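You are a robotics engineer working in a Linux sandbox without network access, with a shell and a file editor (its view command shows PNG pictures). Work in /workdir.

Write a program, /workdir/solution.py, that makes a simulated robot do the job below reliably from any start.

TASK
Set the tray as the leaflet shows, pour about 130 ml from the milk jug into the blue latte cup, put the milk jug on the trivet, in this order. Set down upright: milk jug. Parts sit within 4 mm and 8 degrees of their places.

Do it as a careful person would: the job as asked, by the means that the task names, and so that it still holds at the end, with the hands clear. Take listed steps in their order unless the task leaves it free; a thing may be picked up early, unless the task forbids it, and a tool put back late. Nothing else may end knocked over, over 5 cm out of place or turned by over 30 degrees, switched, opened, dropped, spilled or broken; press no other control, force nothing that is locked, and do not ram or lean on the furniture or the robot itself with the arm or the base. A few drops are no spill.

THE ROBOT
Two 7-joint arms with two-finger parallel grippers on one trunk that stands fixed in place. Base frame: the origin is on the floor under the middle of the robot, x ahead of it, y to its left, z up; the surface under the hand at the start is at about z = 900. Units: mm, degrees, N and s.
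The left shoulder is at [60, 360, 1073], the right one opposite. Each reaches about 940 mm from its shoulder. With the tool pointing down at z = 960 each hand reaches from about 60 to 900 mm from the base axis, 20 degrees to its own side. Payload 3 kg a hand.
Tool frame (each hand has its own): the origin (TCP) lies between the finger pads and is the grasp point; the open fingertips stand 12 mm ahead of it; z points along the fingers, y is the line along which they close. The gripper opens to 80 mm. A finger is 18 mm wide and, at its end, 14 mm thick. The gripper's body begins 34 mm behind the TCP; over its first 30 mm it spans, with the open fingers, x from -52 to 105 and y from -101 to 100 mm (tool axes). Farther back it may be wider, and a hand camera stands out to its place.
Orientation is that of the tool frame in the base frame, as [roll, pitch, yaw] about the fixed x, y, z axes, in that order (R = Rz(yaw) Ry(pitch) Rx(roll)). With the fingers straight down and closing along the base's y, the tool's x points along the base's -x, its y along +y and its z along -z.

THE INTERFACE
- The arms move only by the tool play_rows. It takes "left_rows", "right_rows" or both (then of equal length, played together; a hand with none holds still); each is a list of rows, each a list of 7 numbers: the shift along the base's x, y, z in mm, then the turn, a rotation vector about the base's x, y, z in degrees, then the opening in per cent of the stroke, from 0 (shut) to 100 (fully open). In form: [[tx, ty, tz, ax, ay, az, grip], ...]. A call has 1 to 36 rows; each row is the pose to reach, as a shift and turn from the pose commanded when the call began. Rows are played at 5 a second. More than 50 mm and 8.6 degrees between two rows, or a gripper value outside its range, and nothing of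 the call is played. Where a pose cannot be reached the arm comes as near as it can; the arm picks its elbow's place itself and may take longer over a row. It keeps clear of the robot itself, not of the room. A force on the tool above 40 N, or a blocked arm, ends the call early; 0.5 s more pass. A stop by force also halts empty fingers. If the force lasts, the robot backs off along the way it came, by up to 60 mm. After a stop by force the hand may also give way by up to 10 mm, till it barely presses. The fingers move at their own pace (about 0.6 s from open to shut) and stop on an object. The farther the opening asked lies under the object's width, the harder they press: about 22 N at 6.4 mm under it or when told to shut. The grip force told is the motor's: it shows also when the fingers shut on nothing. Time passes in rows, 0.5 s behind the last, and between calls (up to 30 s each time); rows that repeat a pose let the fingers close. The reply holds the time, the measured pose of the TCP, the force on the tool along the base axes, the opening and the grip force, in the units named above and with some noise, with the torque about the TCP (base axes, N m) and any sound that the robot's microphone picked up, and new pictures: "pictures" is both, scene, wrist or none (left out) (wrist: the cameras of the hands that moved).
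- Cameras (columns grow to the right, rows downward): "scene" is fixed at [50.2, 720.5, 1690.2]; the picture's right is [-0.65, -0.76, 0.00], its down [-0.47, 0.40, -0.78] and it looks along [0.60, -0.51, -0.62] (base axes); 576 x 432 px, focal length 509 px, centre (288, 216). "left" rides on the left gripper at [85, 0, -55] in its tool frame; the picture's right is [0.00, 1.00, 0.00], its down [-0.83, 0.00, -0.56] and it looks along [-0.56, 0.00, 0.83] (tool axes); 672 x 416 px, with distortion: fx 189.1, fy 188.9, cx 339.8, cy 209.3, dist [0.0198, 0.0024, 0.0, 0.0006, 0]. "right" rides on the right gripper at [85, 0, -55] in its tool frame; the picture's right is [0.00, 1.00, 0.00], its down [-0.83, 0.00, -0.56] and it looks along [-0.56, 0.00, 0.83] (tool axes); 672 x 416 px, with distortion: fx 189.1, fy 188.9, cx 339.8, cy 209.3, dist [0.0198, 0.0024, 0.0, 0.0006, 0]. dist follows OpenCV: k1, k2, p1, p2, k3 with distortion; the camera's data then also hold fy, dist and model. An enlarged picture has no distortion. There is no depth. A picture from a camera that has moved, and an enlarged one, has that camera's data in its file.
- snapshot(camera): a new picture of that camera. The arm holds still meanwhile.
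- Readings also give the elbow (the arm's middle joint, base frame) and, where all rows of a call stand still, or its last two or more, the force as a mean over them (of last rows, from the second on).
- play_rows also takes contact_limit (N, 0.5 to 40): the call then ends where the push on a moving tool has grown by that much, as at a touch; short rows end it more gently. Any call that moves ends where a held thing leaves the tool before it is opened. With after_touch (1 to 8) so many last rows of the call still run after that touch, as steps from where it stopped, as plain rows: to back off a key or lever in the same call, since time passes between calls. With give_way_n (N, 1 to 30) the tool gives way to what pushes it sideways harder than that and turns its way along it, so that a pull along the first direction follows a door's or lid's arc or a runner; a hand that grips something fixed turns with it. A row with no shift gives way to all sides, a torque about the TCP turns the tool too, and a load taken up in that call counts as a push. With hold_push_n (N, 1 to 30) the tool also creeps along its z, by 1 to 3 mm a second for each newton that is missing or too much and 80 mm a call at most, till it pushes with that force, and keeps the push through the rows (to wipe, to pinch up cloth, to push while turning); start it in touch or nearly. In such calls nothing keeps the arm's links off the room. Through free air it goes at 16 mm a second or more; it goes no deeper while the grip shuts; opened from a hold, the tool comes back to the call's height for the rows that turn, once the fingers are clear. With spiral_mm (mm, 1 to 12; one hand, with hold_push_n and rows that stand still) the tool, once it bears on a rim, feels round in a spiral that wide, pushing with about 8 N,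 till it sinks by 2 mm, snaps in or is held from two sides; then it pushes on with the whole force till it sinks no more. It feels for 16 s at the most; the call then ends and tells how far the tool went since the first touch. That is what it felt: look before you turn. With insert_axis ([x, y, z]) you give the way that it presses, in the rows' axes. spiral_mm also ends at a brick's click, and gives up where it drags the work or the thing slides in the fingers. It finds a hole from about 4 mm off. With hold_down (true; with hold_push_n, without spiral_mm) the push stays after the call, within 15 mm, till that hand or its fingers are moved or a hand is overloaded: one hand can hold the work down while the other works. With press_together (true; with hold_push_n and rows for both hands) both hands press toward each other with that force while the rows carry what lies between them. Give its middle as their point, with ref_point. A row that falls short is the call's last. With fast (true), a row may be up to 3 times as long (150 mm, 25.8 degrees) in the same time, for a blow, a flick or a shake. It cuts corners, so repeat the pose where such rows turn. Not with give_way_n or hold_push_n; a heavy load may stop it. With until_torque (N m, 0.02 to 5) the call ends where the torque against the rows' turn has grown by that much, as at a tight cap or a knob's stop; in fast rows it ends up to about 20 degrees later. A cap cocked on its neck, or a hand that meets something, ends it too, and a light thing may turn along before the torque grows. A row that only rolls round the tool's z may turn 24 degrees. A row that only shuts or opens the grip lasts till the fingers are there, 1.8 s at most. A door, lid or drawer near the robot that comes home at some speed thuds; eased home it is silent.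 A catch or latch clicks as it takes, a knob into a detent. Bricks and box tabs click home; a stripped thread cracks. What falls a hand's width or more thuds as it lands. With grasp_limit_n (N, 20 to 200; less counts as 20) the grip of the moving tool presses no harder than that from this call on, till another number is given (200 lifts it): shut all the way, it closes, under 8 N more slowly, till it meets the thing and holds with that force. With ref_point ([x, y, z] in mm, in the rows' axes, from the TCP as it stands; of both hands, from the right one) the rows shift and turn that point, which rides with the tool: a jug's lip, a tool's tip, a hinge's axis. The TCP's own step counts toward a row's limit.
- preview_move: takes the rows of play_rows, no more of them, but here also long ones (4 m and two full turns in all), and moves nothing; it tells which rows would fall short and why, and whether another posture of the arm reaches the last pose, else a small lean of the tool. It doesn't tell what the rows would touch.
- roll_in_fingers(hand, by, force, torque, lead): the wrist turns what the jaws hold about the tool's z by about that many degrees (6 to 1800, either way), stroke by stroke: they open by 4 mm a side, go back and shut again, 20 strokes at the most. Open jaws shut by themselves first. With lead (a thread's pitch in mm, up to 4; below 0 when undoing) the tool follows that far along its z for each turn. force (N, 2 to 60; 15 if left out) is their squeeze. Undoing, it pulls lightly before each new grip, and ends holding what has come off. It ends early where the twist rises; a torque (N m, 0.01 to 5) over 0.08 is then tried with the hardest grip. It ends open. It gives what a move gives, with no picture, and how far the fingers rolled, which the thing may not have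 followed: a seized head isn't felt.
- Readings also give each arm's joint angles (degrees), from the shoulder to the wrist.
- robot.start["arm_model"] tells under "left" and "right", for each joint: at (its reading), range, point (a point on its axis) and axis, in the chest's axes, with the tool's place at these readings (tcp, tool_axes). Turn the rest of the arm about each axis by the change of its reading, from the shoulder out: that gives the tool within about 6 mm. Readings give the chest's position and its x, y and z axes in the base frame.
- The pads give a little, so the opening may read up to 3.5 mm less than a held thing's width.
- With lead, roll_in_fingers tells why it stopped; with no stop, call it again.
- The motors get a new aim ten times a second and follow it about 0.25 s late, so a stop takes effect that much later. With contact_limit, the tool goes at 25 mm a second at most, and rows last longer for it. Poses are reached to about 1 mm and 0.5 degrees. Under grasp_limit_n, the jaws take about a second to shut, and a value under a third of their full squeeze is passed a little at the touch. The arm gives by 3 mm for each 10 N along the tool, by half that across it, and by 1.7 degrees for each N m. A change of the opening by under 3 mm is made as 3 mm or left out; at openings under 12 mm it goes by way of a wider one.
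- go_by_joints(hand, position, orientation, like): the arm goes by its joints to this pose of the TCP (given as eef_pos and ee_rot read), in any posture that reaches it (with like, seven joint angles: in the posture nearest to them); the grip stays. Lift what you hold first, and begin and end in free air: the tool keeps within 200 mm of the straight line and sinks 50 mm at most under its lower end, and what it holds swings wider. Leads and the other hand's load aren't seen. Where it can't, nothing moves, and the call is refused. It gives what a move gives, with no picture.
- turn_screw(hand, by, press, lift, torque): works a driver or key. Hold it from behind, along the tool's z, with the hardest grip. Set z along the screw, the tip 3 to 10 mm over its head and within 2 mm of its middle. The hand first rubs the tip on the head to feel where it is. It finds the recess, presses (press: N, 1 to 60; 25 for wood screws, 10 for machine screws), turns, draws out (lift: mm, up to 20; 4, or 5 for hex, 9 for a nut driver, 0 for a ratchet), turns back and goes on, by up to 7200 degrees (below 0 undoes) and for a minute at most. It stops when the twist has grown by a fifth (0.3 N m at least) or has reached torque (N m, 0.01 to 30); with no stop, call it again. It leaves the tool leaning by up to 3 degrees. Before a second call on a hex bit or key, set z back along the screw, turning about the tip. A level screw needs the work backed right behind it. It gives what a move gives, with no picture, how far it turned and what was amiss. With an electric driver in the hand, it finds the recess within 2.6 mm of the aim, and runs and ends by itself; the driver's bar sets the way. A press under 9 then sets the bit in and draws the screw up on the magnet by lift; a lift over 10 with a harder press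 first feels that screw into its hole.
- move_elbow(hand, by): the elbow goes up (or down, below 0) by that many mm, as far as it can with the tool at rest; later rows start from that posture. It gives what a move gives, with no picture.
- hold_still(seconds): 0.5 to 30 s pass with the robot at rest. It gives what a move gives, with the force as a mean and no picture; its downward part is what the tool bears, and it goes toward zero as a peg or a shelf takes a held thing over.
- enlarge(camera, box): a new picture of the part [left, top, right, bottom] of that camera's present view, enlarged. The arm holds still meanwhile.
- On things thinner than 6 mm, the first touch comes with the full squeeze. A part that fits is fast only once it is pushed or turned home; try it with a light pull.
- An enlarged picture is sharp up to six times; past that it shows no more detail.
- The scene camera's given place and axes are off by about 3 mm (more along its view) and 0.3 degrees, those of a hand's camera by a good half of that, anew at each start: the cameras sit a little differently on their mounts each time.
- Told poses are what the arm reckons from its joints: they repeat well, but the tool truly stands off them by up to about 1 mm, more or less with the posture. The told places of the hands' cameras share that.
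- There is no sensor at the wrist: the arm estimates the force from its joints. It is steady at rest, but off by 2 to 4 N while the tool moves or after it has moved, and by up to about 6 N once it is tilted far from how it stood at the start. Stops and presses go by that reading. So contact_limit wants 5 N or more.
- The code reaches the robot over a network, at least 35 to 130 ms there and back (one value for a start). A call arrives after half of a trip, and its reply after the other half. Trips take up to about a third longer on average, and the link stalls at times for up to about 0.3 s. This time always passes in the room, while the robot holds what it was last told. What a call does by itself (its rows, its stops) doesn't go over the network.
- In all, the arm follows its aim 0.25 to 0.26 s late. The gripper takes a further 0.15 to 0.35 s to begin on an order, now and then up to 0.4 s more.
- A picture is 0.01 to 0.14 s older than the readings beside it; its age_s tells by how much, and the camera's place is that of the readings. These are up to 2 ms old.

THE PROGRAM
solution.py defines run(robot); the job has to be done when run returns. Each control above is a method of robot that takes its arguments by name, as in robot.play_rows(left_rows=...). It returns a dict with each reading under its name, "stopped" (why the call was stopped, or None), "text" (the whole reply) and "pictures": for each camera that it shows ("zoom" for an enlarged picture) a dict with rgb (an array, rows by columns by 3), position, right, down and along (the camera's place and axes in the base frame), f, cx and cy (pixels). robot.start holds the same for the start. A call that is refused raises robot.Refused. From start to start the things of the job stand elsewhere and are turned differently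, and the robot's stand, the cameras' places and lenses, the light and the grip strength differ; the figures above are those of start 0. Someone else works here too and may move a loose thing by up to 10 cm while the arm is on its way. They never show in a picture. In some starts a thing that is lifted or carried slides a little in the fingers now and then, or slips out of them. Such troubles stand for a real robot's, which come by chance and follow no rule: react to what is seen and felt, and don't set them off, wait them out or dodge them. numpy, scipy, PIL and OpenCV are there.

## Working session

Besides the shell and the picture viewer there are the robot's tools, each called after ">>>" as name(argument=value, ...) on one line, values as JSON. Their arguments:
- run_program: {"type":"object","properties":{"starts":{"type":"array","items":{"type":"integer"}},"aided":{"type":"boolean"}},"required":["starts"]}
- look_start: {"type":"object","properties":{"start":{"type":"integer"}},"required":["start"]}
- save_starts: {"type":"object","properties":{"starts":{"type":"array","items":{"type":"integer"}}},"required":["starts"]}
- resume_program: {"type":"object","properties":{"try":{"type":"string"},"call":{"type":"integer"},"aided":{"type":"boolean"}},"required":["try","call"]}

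Start 0 reads:
time_s: 0.0
left_eef_pos: [486.4, 196.1, 1343.4]
left_ee_rot: [180.0, 0.0, -180.0]
left_contact_force: [0.0, 0.0, 0.0]
left_moment: [0.0, 0.0, 0.0]
left_opening: 80.0
left_grip_force: 0.0
left_joint angles: [10.0, -13.8, 9.0, 93.1, 2.2, 100.5, 19.1]
left_elbow: [62.0, 346.9, 1398.8]
right_eef_pos: [563.8, -343.8, 1300.8]
right_ee_rot: [-180.0, 0.0, 180.0]
right_contact_force: [0.0, 0.0, 0.0]
right_moment: [0.0, 0.0, 0.0]
right_opening: 80.0
right_grip_force: 0.0
right_joint angles: [2.9, -7.7, -0.9, 93.5, -0.1, 94.2, 2.0]
right_elbow: [98.9, -358.9, 1396.9]
chest position: [-0.2, -0.0, 1073.0]
chest axes: [[1.0, 0.0, 0.0], [0.0, 1.0, 0.0], [0.0, 0.0, 1.0]]
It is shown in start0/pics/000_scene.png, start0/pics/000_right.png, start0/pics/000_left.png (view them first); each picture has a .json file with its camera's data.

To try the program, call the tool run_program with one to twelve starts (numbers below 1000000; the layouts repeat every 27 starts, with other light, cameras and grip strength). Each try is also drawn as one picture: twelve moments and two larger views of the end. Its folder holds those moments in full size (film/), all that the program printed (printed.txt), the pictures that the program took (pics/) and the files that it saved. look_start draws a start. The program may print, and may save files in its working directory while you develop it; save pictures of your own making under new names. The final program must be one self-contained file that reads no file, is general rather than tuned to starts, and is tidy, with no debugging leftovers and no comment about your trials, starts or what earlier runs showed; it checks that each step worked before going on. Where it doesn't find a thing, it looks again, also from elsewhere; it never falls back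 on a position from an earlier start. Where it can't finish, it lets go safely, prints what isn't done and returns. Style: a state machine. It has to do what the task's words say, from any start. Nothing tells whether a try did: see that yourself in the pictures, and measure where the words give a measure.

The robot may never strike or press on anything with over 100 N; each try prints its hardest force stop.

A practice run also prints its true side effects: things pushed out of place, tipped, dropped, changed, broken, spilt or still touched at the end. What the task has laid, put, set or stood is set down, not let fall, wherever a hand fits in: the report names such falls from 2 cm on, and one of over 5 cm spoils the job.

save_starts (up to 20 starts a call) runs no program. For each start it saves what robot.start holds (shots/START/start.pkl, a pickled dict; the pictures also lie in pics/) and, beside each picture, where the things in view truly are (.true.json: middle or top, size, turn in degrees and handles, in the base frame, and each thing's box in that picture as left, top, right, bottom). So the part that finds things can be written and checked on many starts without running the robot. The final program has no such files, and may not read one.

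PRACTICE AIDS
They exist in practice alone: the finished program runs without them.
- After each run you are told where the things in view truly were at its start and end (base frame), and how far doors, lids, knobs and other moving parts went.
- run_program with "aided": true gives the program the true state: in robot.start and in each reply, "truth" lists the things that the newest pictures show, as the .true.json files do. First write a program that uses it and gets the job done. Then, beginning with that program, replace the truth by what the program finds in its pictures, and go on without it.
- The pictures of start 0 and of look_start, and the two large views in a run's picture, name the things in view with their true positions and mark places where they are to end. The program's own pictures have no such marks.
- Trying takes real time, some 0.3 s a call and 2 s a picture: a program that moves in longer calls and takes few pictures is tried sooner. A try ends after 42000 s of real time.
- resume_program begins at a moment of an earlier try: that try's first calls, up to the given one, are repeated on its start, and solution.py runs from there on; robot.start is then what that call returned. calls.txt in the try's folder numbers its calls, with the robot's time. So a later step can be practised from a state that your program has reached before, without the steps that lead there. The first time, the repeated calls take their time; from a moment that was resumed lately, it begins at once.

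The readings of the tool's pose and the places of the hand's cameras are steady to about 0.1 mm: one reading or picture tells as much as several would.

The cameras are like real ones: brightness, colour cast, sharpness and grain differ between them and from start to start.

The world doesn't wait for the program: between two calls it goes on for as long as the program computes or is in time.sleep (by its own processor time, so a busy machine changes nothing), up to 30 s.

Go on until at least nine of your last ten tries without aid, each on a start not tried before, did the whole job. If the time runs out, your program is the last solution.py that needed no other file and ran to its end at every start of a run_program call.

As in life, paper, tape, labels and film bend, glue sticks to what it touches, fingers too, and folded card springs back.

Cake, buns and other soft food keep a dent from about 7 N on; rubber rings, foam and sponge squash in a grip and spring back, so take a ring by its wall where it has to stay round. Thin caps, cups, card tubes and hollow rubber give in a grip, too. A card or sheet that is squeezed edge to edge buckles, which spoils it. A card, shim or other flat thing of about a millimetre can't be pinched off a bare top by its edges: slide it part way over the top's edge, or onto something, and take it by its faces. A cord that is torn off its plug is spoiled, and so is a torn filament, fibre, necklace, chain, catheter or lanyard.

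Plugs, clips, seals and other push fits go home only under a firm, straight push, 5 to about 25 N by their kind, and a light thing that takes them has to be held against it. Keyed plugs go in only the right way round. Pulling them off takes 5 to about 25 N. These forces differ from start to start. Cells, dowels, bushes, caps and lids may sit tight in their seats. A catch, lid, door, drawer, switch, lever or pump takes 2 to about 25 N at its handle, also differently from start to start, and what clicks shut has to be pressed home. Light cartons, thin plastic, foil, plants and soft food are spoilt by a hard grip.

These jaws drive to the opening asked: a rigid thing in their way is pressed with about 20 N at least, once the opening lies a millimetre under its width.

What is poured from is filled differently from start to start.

```bash
cd /workdir; ls -laR . | head -50; cat start0/pics/*.json; nproc; python3 -V; pip list 2>/dev/null
```

```text
.:
total 16
drwxr-xr-x  4 agent agent 4096 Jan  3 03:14 .
drwxr-xr-x 22 root  root  4096 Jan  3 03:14 ..
drwxr-xr-x  2 agent agent 4096 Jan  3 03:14 pics
drwxr-xr-x  3 agent agent 4096 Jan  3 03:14 start0

./pics:
total 8
drwxr-xr-x 2 agent agent 4096 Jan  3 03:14 .
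drwxr-xr-x 4 agent agent 4096 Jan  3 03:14 ..

./start0:
total 12
drwxr-xr-x 3 agent agent 4096 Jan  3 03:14 .
drwxr-xr-x 4 agent agent 4096 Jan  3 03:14 ..
drwxr-xr-x 2 agent agent 4096 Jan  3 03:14 pics

./start0/pics:
total 1156
drwxr-xr-x 2 agent agent   4096 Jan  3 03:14 .
drwxr-xr-x 3 agent agent   4096 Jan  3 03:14 ..
-rw-r--r-- 1 agent agent    268 Jan  1  1970 000_left.json
-rw-r--r-- 1 agent agent 373678 Jan  1  1970 000_left.png
-rw-r--r-- 1 agent agent    267 Jan  1  1970 000_right.json
-rw-r--r-- 1 agent agent 332793 Jan  1  1970 000_right.png
-rw-r--r-- 1 agent agent    196 Jan  1  1970 000_scene.json
-rw-r--r-- 1 agent agent 448528 Jan  1  1970 000_scene.png
{"position": [401.1, 196.1, 1397.7], "right": [-0.0003, 1.0, 0.0014], "down": [0.8269, -0.0005, 0.5625], "along": [0.5625, 0.0013, -0.8269], "f": 189.1, "cx": 339.8, "cy": 209.3, "fy": 188.9, "dist": [0.0198, 0.0024, 0.0, 0.0006, 0], "model": "radial", "age_s": 0.021}{"position": [479.4, -344.5, 1356.2], "right": [-0.0001, 1.0, 0.0014], "down": [0.8271, -0.0007, 0.562], "along": [0.562, 0.0012, -0.8271], "f": 189.1, "cx": 339.8, "cy": 209.3, "fy": 188.9, "dist": [0.0198, 0.0024, 0.0, 0.0006, 0], "model": "radial", "age_s": 0.029}{"position": [50.2, 720.5, 1690.2], "right": [-0.6488, -0.7609, 0.0], "down": [-0.4742, 0.4043, -0.7821], "along": [0.5951, -0.5074, -0.6232], "f": 509.0, "cx": 288.0, "cy": 216.0, "age_s": 0.036}2
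Python 3.13.15
```

View /workdir/start0/pics/000_scene.png

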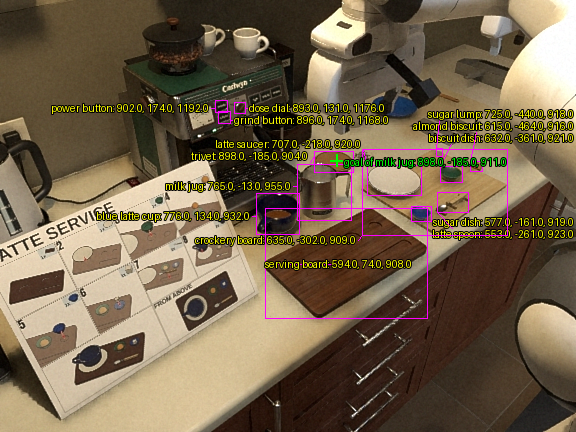

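View /workdir/start0/pics/000_right.png

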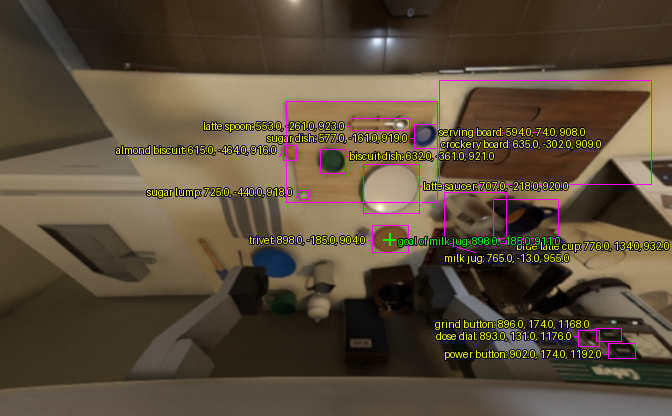

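View /workdir/start0/pics/000_left.png

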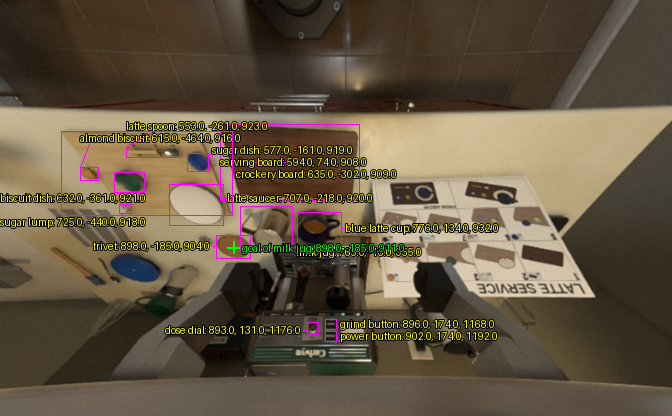

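>>> save_starts(starts=[0,1,2,3,4,5,6,7,8,9,10,11,12,13,14,15,16,17,18,19])

```text
shots/0: start.pkl, pics/000_scene.true.json, pics/000_right.true.json, pics/000_left.true.json
shots/1: start.pkl, pics/000_scene.true.json, pics/000_right.true.json, pics/000_left.true.json
shots/2: start.pkl, pics/000_scene.true.json, pics/000_right.true.json, pics/000_left.true.json
shots/3: start.pkl, pics/000_scene.true.json, pics/000_right.true.json, pics/000_left.true.json
shots/4: start.pkl, pics/000_scene.true.json, pics/000_right.true.json, pics/000_left.true.json
shots/5: start.pkl, pics/000_scene.true.json, pics/000_right.true.json, pics/000_left.true.json
shots/6: start.pkl, pics/000_scene.true.json, pics/000_right.true.json, pics/000_left.true.json
shots/7: start.pkl, pics/000_scene.true.json, pics/000_right.true.json, pics/000_left.true.json
shots/8: start.pkl, pics/000_scene.true.json, pics/000_right.true.json, pics/000_left.true.json
shots/9: start.pkl, pics/000_scene.true.json, pics/000_right.true.json, pics/000_left.true.json
shots/10: start.pkl, pics/000_scene.true.json, pics/000_right.true.json, pics/000_left.true.json
shots/11: start.pkl, pics/000_scene.true.json, pics/000_right.true.json, pics/000_left.true.json
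shots/12: start.pkl, pics/000_scene.true.json, pics/000_right.true.json, pics/000_left.true.json
shots/13: start.pkl, pics/000_scene.true.json, pics/000_right.true.json, pics/000_left.true.json
shots/14: start.pkl, pics/000_scene.true.json, pics/000_right.true.json, pics/000_left.true.json
shots/15: start.pkl, pics/000_scene.true.json, pics/000_right.true.json, pics/000_left.true.json
shots/16: start.pkl, pics/000_scene.true.json, pics/000_right.true.json, pics/000_left.true.json
shots/17: start.pkl, pics/000_scene.true.json, pics/000_right.true.json, pics/000_left.true.json
shots/18: start.pkl, pics/000_scene.true.json, pics/000_right.true.json, pics/000_left.true.json
shots/19: start.pkl, pics/000_scene.true.json, pics/000_right.true.json, pics/000_left.true.json
```

>>> look_start(start=1)

```text
time_s: 0.0
left_eef_pos: [511.8, 388.8, 1235.8]
left_ee_rot: [180.0, 0.0, 180.0]
left_contact_force: [0.0, 0.0, 0.0]
left_moment: [0.0, 0.0, 0.0]
left_opening: 80.0
left_grip_force: 0.0
left_joint angles: [-1.3, -19.1, -2.0, 114.7, -0.7, 84.4, -3.1]
left_elbow: [33.9, 361.9, 1398.9]
right_eef_pos: [472.0, -109.8, 1273.4]
right_ee_rot: [-179.9, 0.1, -180.0]
right_contact_force: [0.0, 0.0, 0.0]
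right_moment: [0.0, 0.0, 0.0]
right_opening: 80.0
right_grip_force: 0.0
right_joint angles: [24.4, -13.0, 5.9, 103.1, 1.2, 89.8, 30.2]
right_elbow: [65.0, -349.1, 1399.0]
chest position: [0.1, 0.1, 1072.9]
chest axes: [[1.0, -0.0002, 0.0], [0.0002, 1.0, 0.0], [0.0, 0.0, 1.0]]
pictures: runs/002_start1/pics/000_scene.png, runs/002_start1/pics/000_right.png, runs/002_start1/pics/000_left.png
```

>>> save_starts(starts=[20,21,22,23,24,25,26])

```text
shots/20: start.pkl, pics/000_scene.true.json, pics/000_right.true.json, pics/000_left.true.json
shots/21: start.pkl, pics/000_scene.true.json, pics/000_right.true.json, pics/000_left.true.json
shots/22: start.pkl, pics/000_scene.true.json, pics/000_right.true.json, pics/000_left.true.json
shots/23: start.pkl, pics/000_scene.true.json, pics/000_right.true.json, pics/000_left.true.json
shots/24: start.pkl, pics/000_scene.true.json, pics/000_right.true.json, pics/000_left.true.json
shots/25: start.pkl, pics/000_scene.true.json, pics/000_right.true.json, pics/000_left.true.json
shots/26: start.pkl, pics/000_scene.true.json, pics/000_right.true.json, pics/000_left.true.json
```

```bash
cd /workdir; ls shots/0 shots/0/pics; cat shots/0/pics/000_scene.true.json; python3 -c "
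import pickle
d=pickle.load(open('shots/0/start.pkl','rb'))
for k,v in d.items():
    if k!='pictures': print(k, v)
for k,v in d['pictures'].items(): print(k, {a:(b if a!='rgb' else b.shape) for a,b in v.items()})
"; python3 -c "import cv2,scipy,numpy,PIL; print(cv2.__version__,scipy.__version__,numpy.__version__)"; python3 -c "import matplotlib"
```

```text
shots/0:
pics
start.pkl

shots/0/pics:
000_left.json
000_left.png
000_left.true.json
000_right.json
000_right.png
000_right.true.json
000_scene.json
000_scene.png
000_scene.true.json
{"time_s": 0.0, "things": [{"name": "serving board", "centre": [594.0, 74.0, 908.0], "size": [330.0, 190.0, 16.0], "yaw": -93.0, "tilt": 0, "foot_top_z": [900.0, 916.0], "box": [265, 208, 427, 318]}, {"name": "latte saucer", "centre": [707.0, -218.0, 920.0], "size": [140.0, 140.0, 21.0], "yaw": 81.0, "tilt": 0, "foot_top_z": [910.0, 931.0], "box": [367, 165, 421, 195]}, {"name": "blue latte cup", "centre": [776.0, 134.0, 932.0], "size": [135.0, 100.0, 65.0], "yaw": 110.0, "tilt": 0, "foot_top_z": [900.0, 965.0], "box": [256, 193, 299, 234]}, {"name": "biscuit dish", "centre": [632.0, -361.0, 921.0], "size": [58.0, 58.0, 22.0], "yaw": 99.0, "tilt": 0, "foot_top_z": [910.0, 932.0], "box": [440, 166, 462, 182]}, {"name": "sugar dish", "centre": [577.0, -161.0, 919.0], "size": [48.0, 48.0, 19.0], "yaw": -8.0, "tilt": 0, "foot_top_z": [910.0, 929.0], "box": [411, 206, 431, 221]}, {"name": "almond biscuit", "centre": [615.0, -464.0, 916.0], "size": [33.0, 33.0, 19.0], "yaw": -100.0, "tilt": 38, "foot_top_z": [897.0, 935.0], "box": [470, 161, 482, 171]}, {"name": "sugar lump", "centre": [725.0, -440.0, 918.0], "size": [16.0, 16.0, 16.0], "yaw": -141.0, "tilt": 0, "foot_top_z": [910.0, 926.0], "box": [436, 148, 442, 156]}, {"name": "latte spoon",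 "centre": [553.0, -261.0, 923.0], "size": [120.0, 22.0, 8.0], "yaw": -90.0, "tilt": 0, "foot_top_z": [919.0, 927.0], "box": [437, 192, 468, 212]}, {"name": "milk jug", "centre": [765.0, -13.0, 955.0], "size": [133.0, 88.0, 110.0], "yaw": -118.0, "tilt": 0, "foot_top_z": [900.0, 1010.0], "handles": [[735.0, -70.0, 966.0]], "box": [297, 164, 351, 220]}, {"name": "trivet", "centre": [898.0, -185.0, 904.0], "size": [112.0, 112.0, 8.0], "yaw": -176.0, "tilt": 0, "foot_top_z": [900.0, 908.0], "box": [314, 151, 353, 172]}, {"name": "crockery board", "centre": [635.0, -302.0, 909.0], "size": [310.0, 240.0, 19.0], "yaw": -90.0, "tilt": 0, "foot_top_z": [900.0, 919.0], "box": [362, 149, 507, 235]}, {"name": "power button", "centre": [902.0, 174.0, 1192.0], "moves": "slides", "axis": [0.97, 0.0, -0.26], "now": -0.0, "shut_open": [0.0, 2.0], "box": [215, 100, 227, 112]}, {"name": "dose dial", "centre": [893.0, 131.0, 1176.0], "handles": [[889.0, 131.0, 1177.0]], "moves": "turns", "axis": [0.97, 0.0, -0.26], "pivot": [899.0, 131.0, 1175.0], "now": 60.0, "shut_open": [0.0, 60.0], "box": [234, 102, 245, 113]}, {"name": "grind button", "centre": [896.0, 174.0, 1168.0], "moves": "slides", "axis": [0.97, 0.0, -0.26], "now": -0.0, "shut_open": [0.0, 2.0], "box": [218, 111, 230, 123]}]}stopped None
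text time_s: 0.0
left_eef_pos: [486.4, 196.1, 1343.4]
left_ee_rot: [180.0, 0.0, -180.0]
left_contact_force: [0.0, 0.0, 0.0]
left_moment: [0.0, 0.0, 0.0]
left_opening: 80.0
left_grip_force: 0.0
left_joint angles: [10.0, -13.8, 9.0, 93.1, 2.2, 100.5, 19.1]
left_elbow: [62.0, 346.9, 1398.8]
right_eef_pos: [563.8, -343.8, 1300.8]
right_ee_rot: [-180.0, 0.0, 180.0]
right_contact_force: [0.0, 0.0, 0.0]
right_moment: [0.0, 0.0, 0.0]
right_opening: 80.0
right_grip_force: 0.0
right_joint angles: [2.9, -7.7, -0.9, 93.5, -0.1, 94.2, 2.0]
right_elbow: [98.9, -358.9, 1396.9]
chest position: [-0.2, -0.0, 1073.0]
chest axes: [[1.0, 0.0, 0.0], [0.0, 1.0, 0.0], [0.0, 0.0, 1.0]]
time_s 0.0
left_eef_pos [486.4, 196.1, 1343.4]
left_ee_rot [180.0, 0.0, -180.0]
left_contact_force [0.0, 0.0, 0.0]
left_moment [0.0, 0.0, 0.0]
left_opening 80.0
left_grip_force 0.0
left_joint angles [10.0, -13.8, 9.0, 93.1, 2.2, 100.5, 19.1]
left_elbow [62.0, 346.9, 1398.8]
right_eef_pos [563.8, -343.8, 1300.8]
right_ee_rot [-180.0, 0.0, 180.0]
right_contact_force [0.0, 0.0, 0.0]
right_moment [0.0, 0.0, 0.0]
right_opening 80.0
right_grip_force 0.0
right_joint angles [2.9, -7.7, -0.9, 93.5, -0.1, 94.2, 2.0]
right_elbow [98.9, -358.9, 1396.9]
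chest position [-0.2, -0.0, 1073.0]
chest axes [[1.0, 0.0, 0.0], [0.0, 1.0, 0.0], [0.0, 0.0, 1.0]]
arm_model {'left': {'at': [10.01, -13.76, 8.97, 93.08, 2.16, 100.48, 19.12], 'range': [[-164.0, 164.0], [-99.0, 99.0], [-164.0, 164.0], [6.0, 174.0], [-164.0, 164.0], [-33.0, 179.0], [-209.0, 119.0]], 'point': [[60.0, 360.0, 0.0], [60.0, 360.0, 0.0], [-14.0, 373.1, 306.9], [61.7, 346.6, 326.3], [403.1, 224.9, 477.4], [403.1, 224.9, 477.4], [486.3, 196.1, 370.5]], 'axis': [[0.0, 0.0, -1.0], [0.1739, 0.9848, 0.0], [0.2343, -0.0414, -0.9713], [0.3209, 0.9464, 0.0371], [-0.9289, 0.3221, -0.1824], [0.3276, 0.9448, 0.0], [-0.0005, 0.0001, 1.0]], 'slides': [False, False, False, False, False, False, False], 'tcp': [486.4, 196.1, 270.5], 'tool_axes': [[-1.0, 0.0001, -0.0005], [0.0001, 1.0, -0.0001], [0.0005, -0.0001, -1.0]]}, 'right': {'at': [2.89, -7.69, -0.94, 93.46, -0.13, 94.25, 1.96], 'range': [[-164.0, 164.0], [-99.0, 99.0], [-164.0, 164.0], [6.0, 174.0], [-164.0, 164.0], [-33.0, 179.0], [-209.0, 119.0]], 'point': [[60.0, -360.0, 0.0], [60.0, -360.0, 0.0], [17.8, -362.1, 313.2], [99.5, -359.4, 324.2], [476.1, -346.7, 434.8], [476.1, -346.7, 434.8], [564.0, -343.8, 327.8]], 'axis': [[0.0, 0.0, 1.0], [-0.0504, 0.9987, 0.0], [-0.1337, -0.0067, 0.991], [-0.0341, 0.9994, 0.0022], [0.9967, 0.0339, 0.0739], [-0.034, 0.9994, -0.0001], [-0.0002, -0.0001, -1.0]], 'slides': [False, False, False, False, False, False, False], 'tcp': [564.0, -343.8, 227.8], 'tool_axes': [[-1.0, 0.0002, 0.0002], [0.0002, 1.0, -0.0001], [-0.0002, -0.0001, -1.0]]}}
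scene {'position': array([  50.2,  720.5, 1690.2]), 'right': array([-0.6488, -0.7609,  0.    ]), 'down': array([-0.4742,  0.4043, -0.7821]), 'along': array([ 0.5951, -0.5074, -0.6232]), 'f': 509.0, 'cx': 288.0, 'cy': 216.0, 'age_s': 0.036, 'rgb': (432, 576, 3)}
right {'position': array([ 479.4, -344.5, 1356.2]), 'right': array([-1.0e-04,  1.0e+00,  1.4e-03]), 'down': array([ 8.271e-01, -7.000e-04,  5.620e-01]), 'along': array([ 0.562 ,  0.0012, -0.8271]), 'f': 189.1, 'cx': 339.8, 'cy': 209.3, 'fy': 188.9, 'dist': array([0.0198, 0.0024, 0.    , 0.0006, 0.    ]), 'model': 'radial', 'age_s': 0.029, 'rgb': (416, 672, 3)}
left {'position': array([ 401.1,  196.1, 1397.7]), 'right': array([-3.0e-04,  1.0e+00,  1.4e-03]), 'down': array([ 8.269e-01, -5.000e-04,  5.625e-01]), 'along': array([ 0.5625,  0.0013, -0.8269]), 'f': 189.1, 'cx': 339.8, 'cy': 209.3, 'fy': 188.9, 'dist': array([0.0198, 0.0024, 0.    , 0.0006, 0.    ]), 'model': 'radial', 'age_s': 0.021, 'rgb': (416, 672, 3)}
4.12.0 1.16.1 2.3.5Traceback (most recent call last):
  File "<string>", line 1, in <module>
    import matplotlib
ModuleNotFoundError: No module named 'matplotlib'
```

View /workdir/runs/002_start1/pics/000_scene.png

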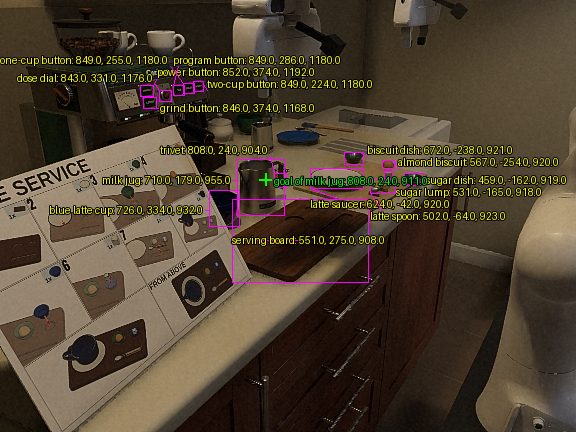

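```bash
cd /workdir; mkdir -p tmp; cat > tmp/sheet.py <<'E'
import cv2,numpy as np,json,pickle
for cam in ['scene','left','right']:
  for k in range(3):
    ims=[]
    for s in range(9*k,9*k+9):
        im=cv2.imread(f'shots/{s}/pics/000_{cam}.png'); cv2.putText(im,str(s),(5,25),0,0.8,(0,255,255),2); ims.append(im)
    cv2.imwrite(f'tmp/sheet_{cam}{k}.png',np.vstack([np.hstack(ims[i*3:i*3+3]) for i in range(3)]))
names=['serving board','latte saucer','blue latte cup','biscuit dish','sugar dish','almond biscuit','sugar lump','latte spoon','milk jug','trivet','crockery board','power button']
for s in range(27):
    T={}
    for cam in ['scene','left','right']:
        for t in json.load(open(f'shots/{s}/pics/000_{cam}.true.json'))['things']: T[t['name']]=t
    d=pickle.load(open(f'shots/{s}/start.pkl','rb'))
    print('==',s,'L',d['left_eef_pos'],'R',d['right_eef_pos'],'cam',d['pictures']['scene']['position'],d['pictures']['scene']['f'], d['chest position'])
    for n in T:
        t=T[n]
        if 'size' in t: print('   ',n,t['centre'],t['size'],t['yaw'],t['tilt'],t['foot_top_z'],t.get('handles',''))
        elif n=='power button': print('   ',n,t['centre'])
E
python3 tmp/sheet.py > tmp/truth.txt; head -120 tmp/truth.txt
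```

```text
== 0 L [486.4, 196.1, 1343.4] R [563.8, -343.8, 1300.8] cam [  50.2  720.5 1690.2] 509.0 [-0.2, -0.0, 1073.0]
    serving board [594.0, 74.0, 908.0] [330.0, 190.0, 16.0] -93.0 0 [900.0, 916.0] 
    latte saucer [707.0, -218.0, 920.0] [140.0, 140.0, 21.0] 81.0 0 [910.0, 931.0] 
    blue latte cup [776.0, 134.0, 932.0] [135.0, 100.0, 65.0] 110.0 0 [900.0, 965.0] 
    biscuit dish [632.0, -361.0, 921.0] [58.0, 58.0, 22.0] 99.0 0 [910.0, 932.0] 
    sugar dish [577.0, -161.0, 919.0] [48.0, 48.0, 19.0] -8.0 0 [910.0, 929.0] 
    almond biscuit [615.0, -464.0, 916.0] [33.0, 33.0, 19.0] -100.0 38 [897.0, 935.0] 
    sugar lump [725.0, -440.0, 918.0] [16.0, 16.0, 16.0] -141.0 0 [910.0, 926.0] 
    latte spoon [553.0, -261.0, 923.0] [120.0, 22.0, 8.0] -90.0 0 [919.0, 927.0] 
    milk jug [765.0, -13.0, 955.0] [133.0, 88.0, 110.0] -118.0 0 [900.0, 1010.0] [[735.0, -70.0, 966.0]]
    trivet [898.0, -185.0, 904.0] [112.0, 112.0, 8.0] -176.0 0 [900.0, 908.0] 
    crockery board [635.0, -302.0, 909.0] [310.0, 240.0, 19.0] -90.0 0 [900.0, 919.0] 
    power button [902.0, 174.0, 1192.0]
== 1 L [511.8, 388.8, 1235.8] R [472.0, -109.8, 1273.4] cam [  40.6 1101.6 1378.4] 509.4 [0.1, 0.1, 1072.9]
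    serving board [551.0, 275.0, 908.0] [330.0, 190.0, 16.0] -90.0 0 [900.0, 916.0] 
    latte saucer [624.0, -42.0, 920.0] [140.0, 140.0, 21.0] -95.0 0 [910.0, 931.0] 
    blue latte cup [726.0, 334.0, 932.0] [135.0, 100.0, 65.0] 110.0 0 [900.0, 965.0] 
    biscuit dish [672.0, -238.0, 921.0] [58.0, 58.0, 22.0] -81.0 0 [910.0, 932.0] 
    sugar dish [459.0, -162.0, 919.0] [48.0, 48.0, 19.0] 9.0 0 [910.0, 929.0] 
    almond biscuit [567.0, -254.0, 920.0] [33.0, 33.0, 19.0] -68.0 0 [910.0, 929.0] 
    sugar lump [531.0, -165.0, 918.0] [16.0, 16.0, 16.0] -125.0 0 [910.0, 926.0] 
    latte spoon [502.0, -64.0, 923.0] [120.0, 22.0, 8.0] -95.0 0 [919.0, 927.0] 
    milk jug [710.0, 179.0, 955.0] [133.0, 88.0, 110.0] -104.0 0 [900.0, 1010.0] [[695.0, 118.0, 966.0]]
    trivet [808.0, 24.0, 904.0] [112.0, 112.0, 8.0] -93.0 0 [900.0, 908.0] 
    power button [852.0, 374.0, 1192.0]
== 2 L [608.3, 318.2, 1298.0] R [532.1, -187.2, 1324.5] cam [-884.2 1078.2 2055.7] 593.5 [0.1, 0.1, 1073.1]
    serving board [445.0, 214.0, 908.0] [330.0, 190.0, 16.0] -92.0 0 [900.0, 916.0] 
    latte saucer [534.0, -75.0, 920.0] [140.0, 140.0, 21.0] -93.0 0 [910.0, 931.0] 
    blue latte cup [626.0, 284.0, 932.0] [135.0, 100.0, 65.0] 110.0 0 [900.0, 965.0] 
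    biscuit dish [599.0, -217.0, 921.0] [58.0, 58.0, 22.0] 119.0 0 [910.0, 932.0] 
    sugar dish [476.0, -200.0, 919.0] [48.0, 48.0, 19.0] -93.0 0 [910.0, 929.0] 
    almond biscuit [462.0, -306.0, 917.0] [33.0, 33.0, 19.0] 21.0 47 [893.0, 940.0] 
    sugar lump [347.0, -308.0, 908.0] [16.0, 16.0, 16.0] -138.0 90 [900.0, 916.0] 
    latte spoon [412.0, -100.0, 923.0] [120.0, 22.0, 8.0] -93.0 0 [919.0, 927.0] 
    milk jug [615.0, 136.0, 955.0] [133.0, 88.0, 110.0] -118.0 0 [900.0, 1010.0] [[585.0, 80.0, 966.0]]
    trivet [719.0, -27.0, 904.0] [112.0, 112.0, 8.0] -84.0 0 [900.0, 908.0] 
    power button [752.0, 324.0, 1192.0]
== 3 L [513.5, 291.0, 1331.8] R [527.1, -162.5, 1315.5] cam [ -80.1    8.  1522.7] 225.6 [0.0, -0.0, 1073.1]
    serving board [485.0, 225.0, 908.0] [330.0, 190.0, 16.0] -92.0 0 [900.0, 916.0] 
    latte saucer [560.0, -66.0, 920.0] [140.0, 140.0, 21.0] -90.0 0 [910.0, 931.0] 
    blue latte cup [666.0, 290.0, 932.0] [135.0, 100.0, 65.0] 104.0 0 [900.0, 965.0] 
    biscuit dish [596.0, -301.0, 918.0] [58.0, 58.0, 22.0] -113.0 27 [892.0, 945.0] 
    sugar dish [652.0, -205.0, 915.0] [48.0, 48.0, 19.0] -84.0 30 [894.0, 937.0] 
    almond biscuit [466.0, -304.0, 915.0] [33.0, 33.0, 19.0] -118.0 27 [896.0, 934.0] 
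    sugar lump [461.0, -206.0, 918.0] [16.0, 16.0, 16.0] 119.0 0 [910.0, 926.0] 
    latte spoon [440.0, -97.0, 923.0] [120.0, 22.0, 8.0] -90.0 0 [919.0, 927.0] 
    milk jug [666.0, 127.0, 955.0] [133.0, 88.0, 110.0] -113.0 0 [900.0, 1010.0] [[641.0, 68.0, 966.0]]
    trivet [747.0, -74.0, 904.0] [112.0, 112.0, 8.0] -46.0 0 [900.0, 908.0] 
    power button [802.0, 324.0, 1192.0]
== 4 L [610.5, 261.8, 1293.9] R [598.2, -176.5, 1253.2] cam [ -78.     2.1 1526.5] 216.1 [0.1, 0.0, 1072.8]
    serving board [545.0, 176.0, 908.0] [330.0, 190.0, 16.0] -89.0 0 [900.0, 916.0] 
    latte saucer [648.0, -140.0, 920.0] [140.0, 140.0, 21.0] -159.0 0 [910.0, 931.0] 
    blue latte cup [725.0, 233.0, 932.0] [135.0, 100.0, 65.0] 106.0 0 [900.0, 965.0] 
    biscuit dish [656.0, -269.0, 921.0] [58.0, 58.0, 22.0] -85.0 0 [910.0, 932.0] 
    sugar dish [569.0, -327.0, 919.0] [48.0, 48.0, 19.0] 155.0 0 [910.0, 929.0] 
    almond biscuit [680.0, -346.0, 920.0] [33.0, 33.0, 19.0] -93.0 0 [910.0, 929.0] 
    sugar lump [514.0, -99.0, 918.0] [16.0, 16.0, 16.0] 118.0 0 [910.0, 926.0] 
    latte spoon [493.0, -185.0, 923.0] [120.0, 22.0, 8.0] -85.0 0 [919.0, 927.0] 
    milk jug [715.0, 86.0, 955.0] [133.0, 88.0, 110.0] -118.0 0 [900.0, 1010.0] [[685.0, 30.0, 966.0]]
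    trivet [856.0, -96.0, 904.0] [112.0, 112.0, 8.0] 101.0 0 [900.0, 908.0] 
    power button [852.0, 274.0, 1192.0]
== 5 L [402.2, 333.7, 1326.4] R [579.0, -168.5, 1293.1] cam [ -77.    10.1 1530.7] 232.4 [-0.1, -0.1, 1073.2]
    serving board [600.0, 262.0, 908.0] [330.0, 190.0, 16.0] -90.0 0 [900.0, 916.0] 
    latte saucer [696.0, -21.0, 920.0] [140.0, 140.0, 21.0] 124.0 0 [910.0, 931.0] 
    blue latte cup [776.0, 334.0, 932.0] [135.0, 100.0, 65.0] 110.0 0 [900.0, 965.0] 
    biscuit dish [740.0, -196.0, 921.0] [58.0, 58.0, 22.0] 175.0 0 [910.0, 932.0] 
    sugar dish [584.0, -263.0, 915.0] [48.0, 48.0, 19.0] 31.0 31 [890.0, 941.0] 
    almond biscuit [645.0, -186.0, 920.0] [33.0, 33.0, 19.0] 52.0 0 [910.0, 929.0] 
    sugar lump [522.0, 8.0, 918.0] [16.0, 16.0, 16.0] 94.0 0 [910.0, 926.0] 
    latte spoon [556.0, -58.0, 923.0] [120.0, 22.0, 8.0] -90.0 0 [919.0, 927.0] 
    milk jug [765.0, 186.0, 955.0] [133.0, 88.0, 110.0] -118.0 0 [900.0, 1010.0] [[735.0, 130.0, 966.0]]
    trivet [908.0, 8.0, 904.0] [112.0, 112.0, 8.0] -73.0 0 [900.0, 908.0] 
    crockery board [639.0, -98.0, 909.0] [310.0, 240.0, 19.0] -90.0 0 [900.0, 919.0] 
== 6 L [519.9, 152.4, 1335.6] R [446.5, -189.5, 1291.1] cam [ -77.5   -9.3 1529. ] 276.9 [0.1, -0.1, 1073.0]
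    serving board [605.0, 110.0, 908.0] [330.0, 190.0, 16.0] -90.0 0 [900.0, 916.0] 
    latte saucer [712.0, -182.0, 920.0] [140.0, 140.0, 21.0] 95.0 0 [910.0, 931.0] 
    blue latte cup [776.0, 184.0, 932.0] [135.0, 100.0, 65.0] 110.0 0 [900.0, 965.0] 
    biscuit dish [521.0, -103.0, 921.0] [58.0, 58.0, 22.0] -1.0 0 [910.0, 932.0] 
    sugar dish [525.0, -414.0, 915.0] [48.0, 48.0, 19.0] -150.0 28 [891.0, 939.0] 
    almond biscuit [624.0, -300.0, 920.0] [33.0, 33.0, 19.0] 46.0 0 [910.0, 929.0] 
    sugar lump [753.0, -368.0, 918.0] [16.0, 16.0, 16.0] 178.0 0 [910.0, 926.0] 
    latte spoon [558.0, -206.0, 923.0] [120.0, 22.0, 8.0] -87.0 0 [919.0, 927.0] 
    milk jug [765.0, 36.0, 955.0] [133.0, 88.0, 110.0] -118.0 0 [900.0, 1010.0] [[735.0, -20.0, 966.0]]
    trivet [893.0, -134.0, 904.0] [112.0, 112.0, 8.0] -91.0 0 [900.0, 908.0] 
    power button [902.0, 224.0, 1192.0]
== 7 L [470.0, 120.9, 1338.4] R [450.8, -179.3, 1301.5] cam [1132.6 1047.  1424.1] 494.8 [0.0, 0.0, 1073.2]
    serving board [593.0, 64.0, 908.0] [330.0, 190.0, 16.0] -89.0 0 [900.0, 916.0] 
    latte saucer [668.0, -223.0, 920.0] [140.0, 140.0, 21.0] -90.0 0 [910.0, 931.0] 
    blue latte cup [776.0, 134.0, 932.0] [135.0, 100.0, 65.0] 110.0 0 [900.0, 965.0] 
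    biscuit dish [512.0, -449.0, 921.0] [58.0, 58.0, 22.0] 175.0 0 [910.0, 932.0] 
    sugar dish [540.0, -151.0, 919.0] [48.0, 48.0, 19.0] -105.0 0 [910.0, 929.0] 
    almond biscuit [500.0, -334.0, 915.0] [33.0, 33.0, 19.0] 14.0 30 [897.0, 933.0] 
    sugar lump [622.0, -409.0, 918.0] [16.0, 16.0, 16.0] 149.0 0 [910.0, 926.0] 
    latte spoon [548.0, -255.0, 923.0] [120.0, 22.0, 8.0] -90.0 0 [919.0, 927.0] 
    milk jug [765.0, -14.0, 955.0] [133.0, 88.0, 110.0] -118.0 0 [900.0, 1010.0] [[735.0, -70.0, 966.0]]
    trivet [847.0, -198.0, 904.0] [112.0, 112.0, 8.0] 39.0 0 [900.0, 908.0] 
    crockery board [630.0, -295.0, 909.0] [310.0, 240.0, 19.0] -90.0 0 [900.0, 919.0] 
== 8 L [492.9, 303.3, 1248.1] R [472.0, -111.0, 1264.6] cam [ -77.7    1.6 1527.4] 234.9 [0.1, -0.2, 1073.0]
    serving board [605.0, 210.0, 908.0] [330.0, 190.0, 16.0] -90.0 0 [900.0, 916.0] 
    latte saucer [706.0, -70.0, 920.0] [140.0, 140.0, 21.0] -63.0 0 [910.0, 931.0] 
    blue latte cup [776.0, 284.0, 932.0] [135.0, 100.0, 65.0] 110.0 0 [900.0, 965.0] 
    biscuit dish [706.0, -237.0, 921.0] [58.0, 58.0, 22.0] 171.0 0 [910.0, 932.0] 
    sugar dish [623.0, -209.0, 919.0] [48.0, 48.0, 19.0] -86.0 0 [910.0, 929.0] 
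    almond biscuit [630.0, -283.0, 920.0] [33.0, 33.0, 19.0] -116.0 0 [910.0, 929.0] 
    sugar lump [752.0, -312.0, 912.0] [16.0, 16.0, 16.0] -31.0 27 [900.0, 925.0] 
    latte spoon [546.0, -118.0, 923.0] [120.0, 22.0, 8.0] -86.0 0 [919.0, 927.0] 
    milk jug [765.0, 136.0, 955.0] [133.0, 88.0, 110.0] -118.0 0 [900.0, 1010.0] [[735.0, 80.0, 966.0]]
    trivet [882.0, -23.0, 904.0] [112.0, 112.0, 8.0] -92.0 0 [900.0, 908.0] 
    crockery board [631.0, -152.0, 909.0] [310.0, 240.0, 19.0] -86.0 0 [900.0, 919.0] 
    power button [902.0, 324.0, 1192.0]
== 9 L [544.3, 135.9, 1290.6] R [614.3, -299.9, 1276.5] cam [ -54.8 1123.5 1774. ] 593.5 [0.1, -0.1, 1073.1]
    serving board [539.0, 60.0, 908.0] [330.0, 190.0, 16.0] -87.0 0 [900.0, 916.0] 
    latte saucer [630.0, -227.0, 920.0] [140.0, 140.0, 21.0] -94.0 0 [910.0, 931.0] 
    blue latte cup [726.0, 134.0, 932.0] [135.0, 100.0, 65.0] 110.0 0 [900.0, 965.0] 
    biscuit dish [685.0, -439.0, 921.0] [58.0, 58.0, 22.0] 29.0 0 [910.0, 932.0] 
    sugar dish [588.0, -343.0, 919.0] [48.0, 48.0, 19.0] 166.0 0 [910.0, 929.0] 
    almond biscuit [594.0, -421.0, 920.0] [33.0, 33.0, 19.0] -40.0 0 [910.0, 929.0] 
    sugar lump [673.0, -367.0, 918.0] [16.0, 16.0, 16.0] -110.0 0 [910.0, 926.0] 
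    latte spoon [508.0, -250.0, 923.0] [120.0, 22.0, 8.0] -94.0 0 [919.0, 927.0] 
    milk jug [715.0, -14.0, 955.0] [133.0, 88.0, 110.0] -118.0 0 [900.0, 1010.0] [[685.0, -70.0, 966.0]]
```

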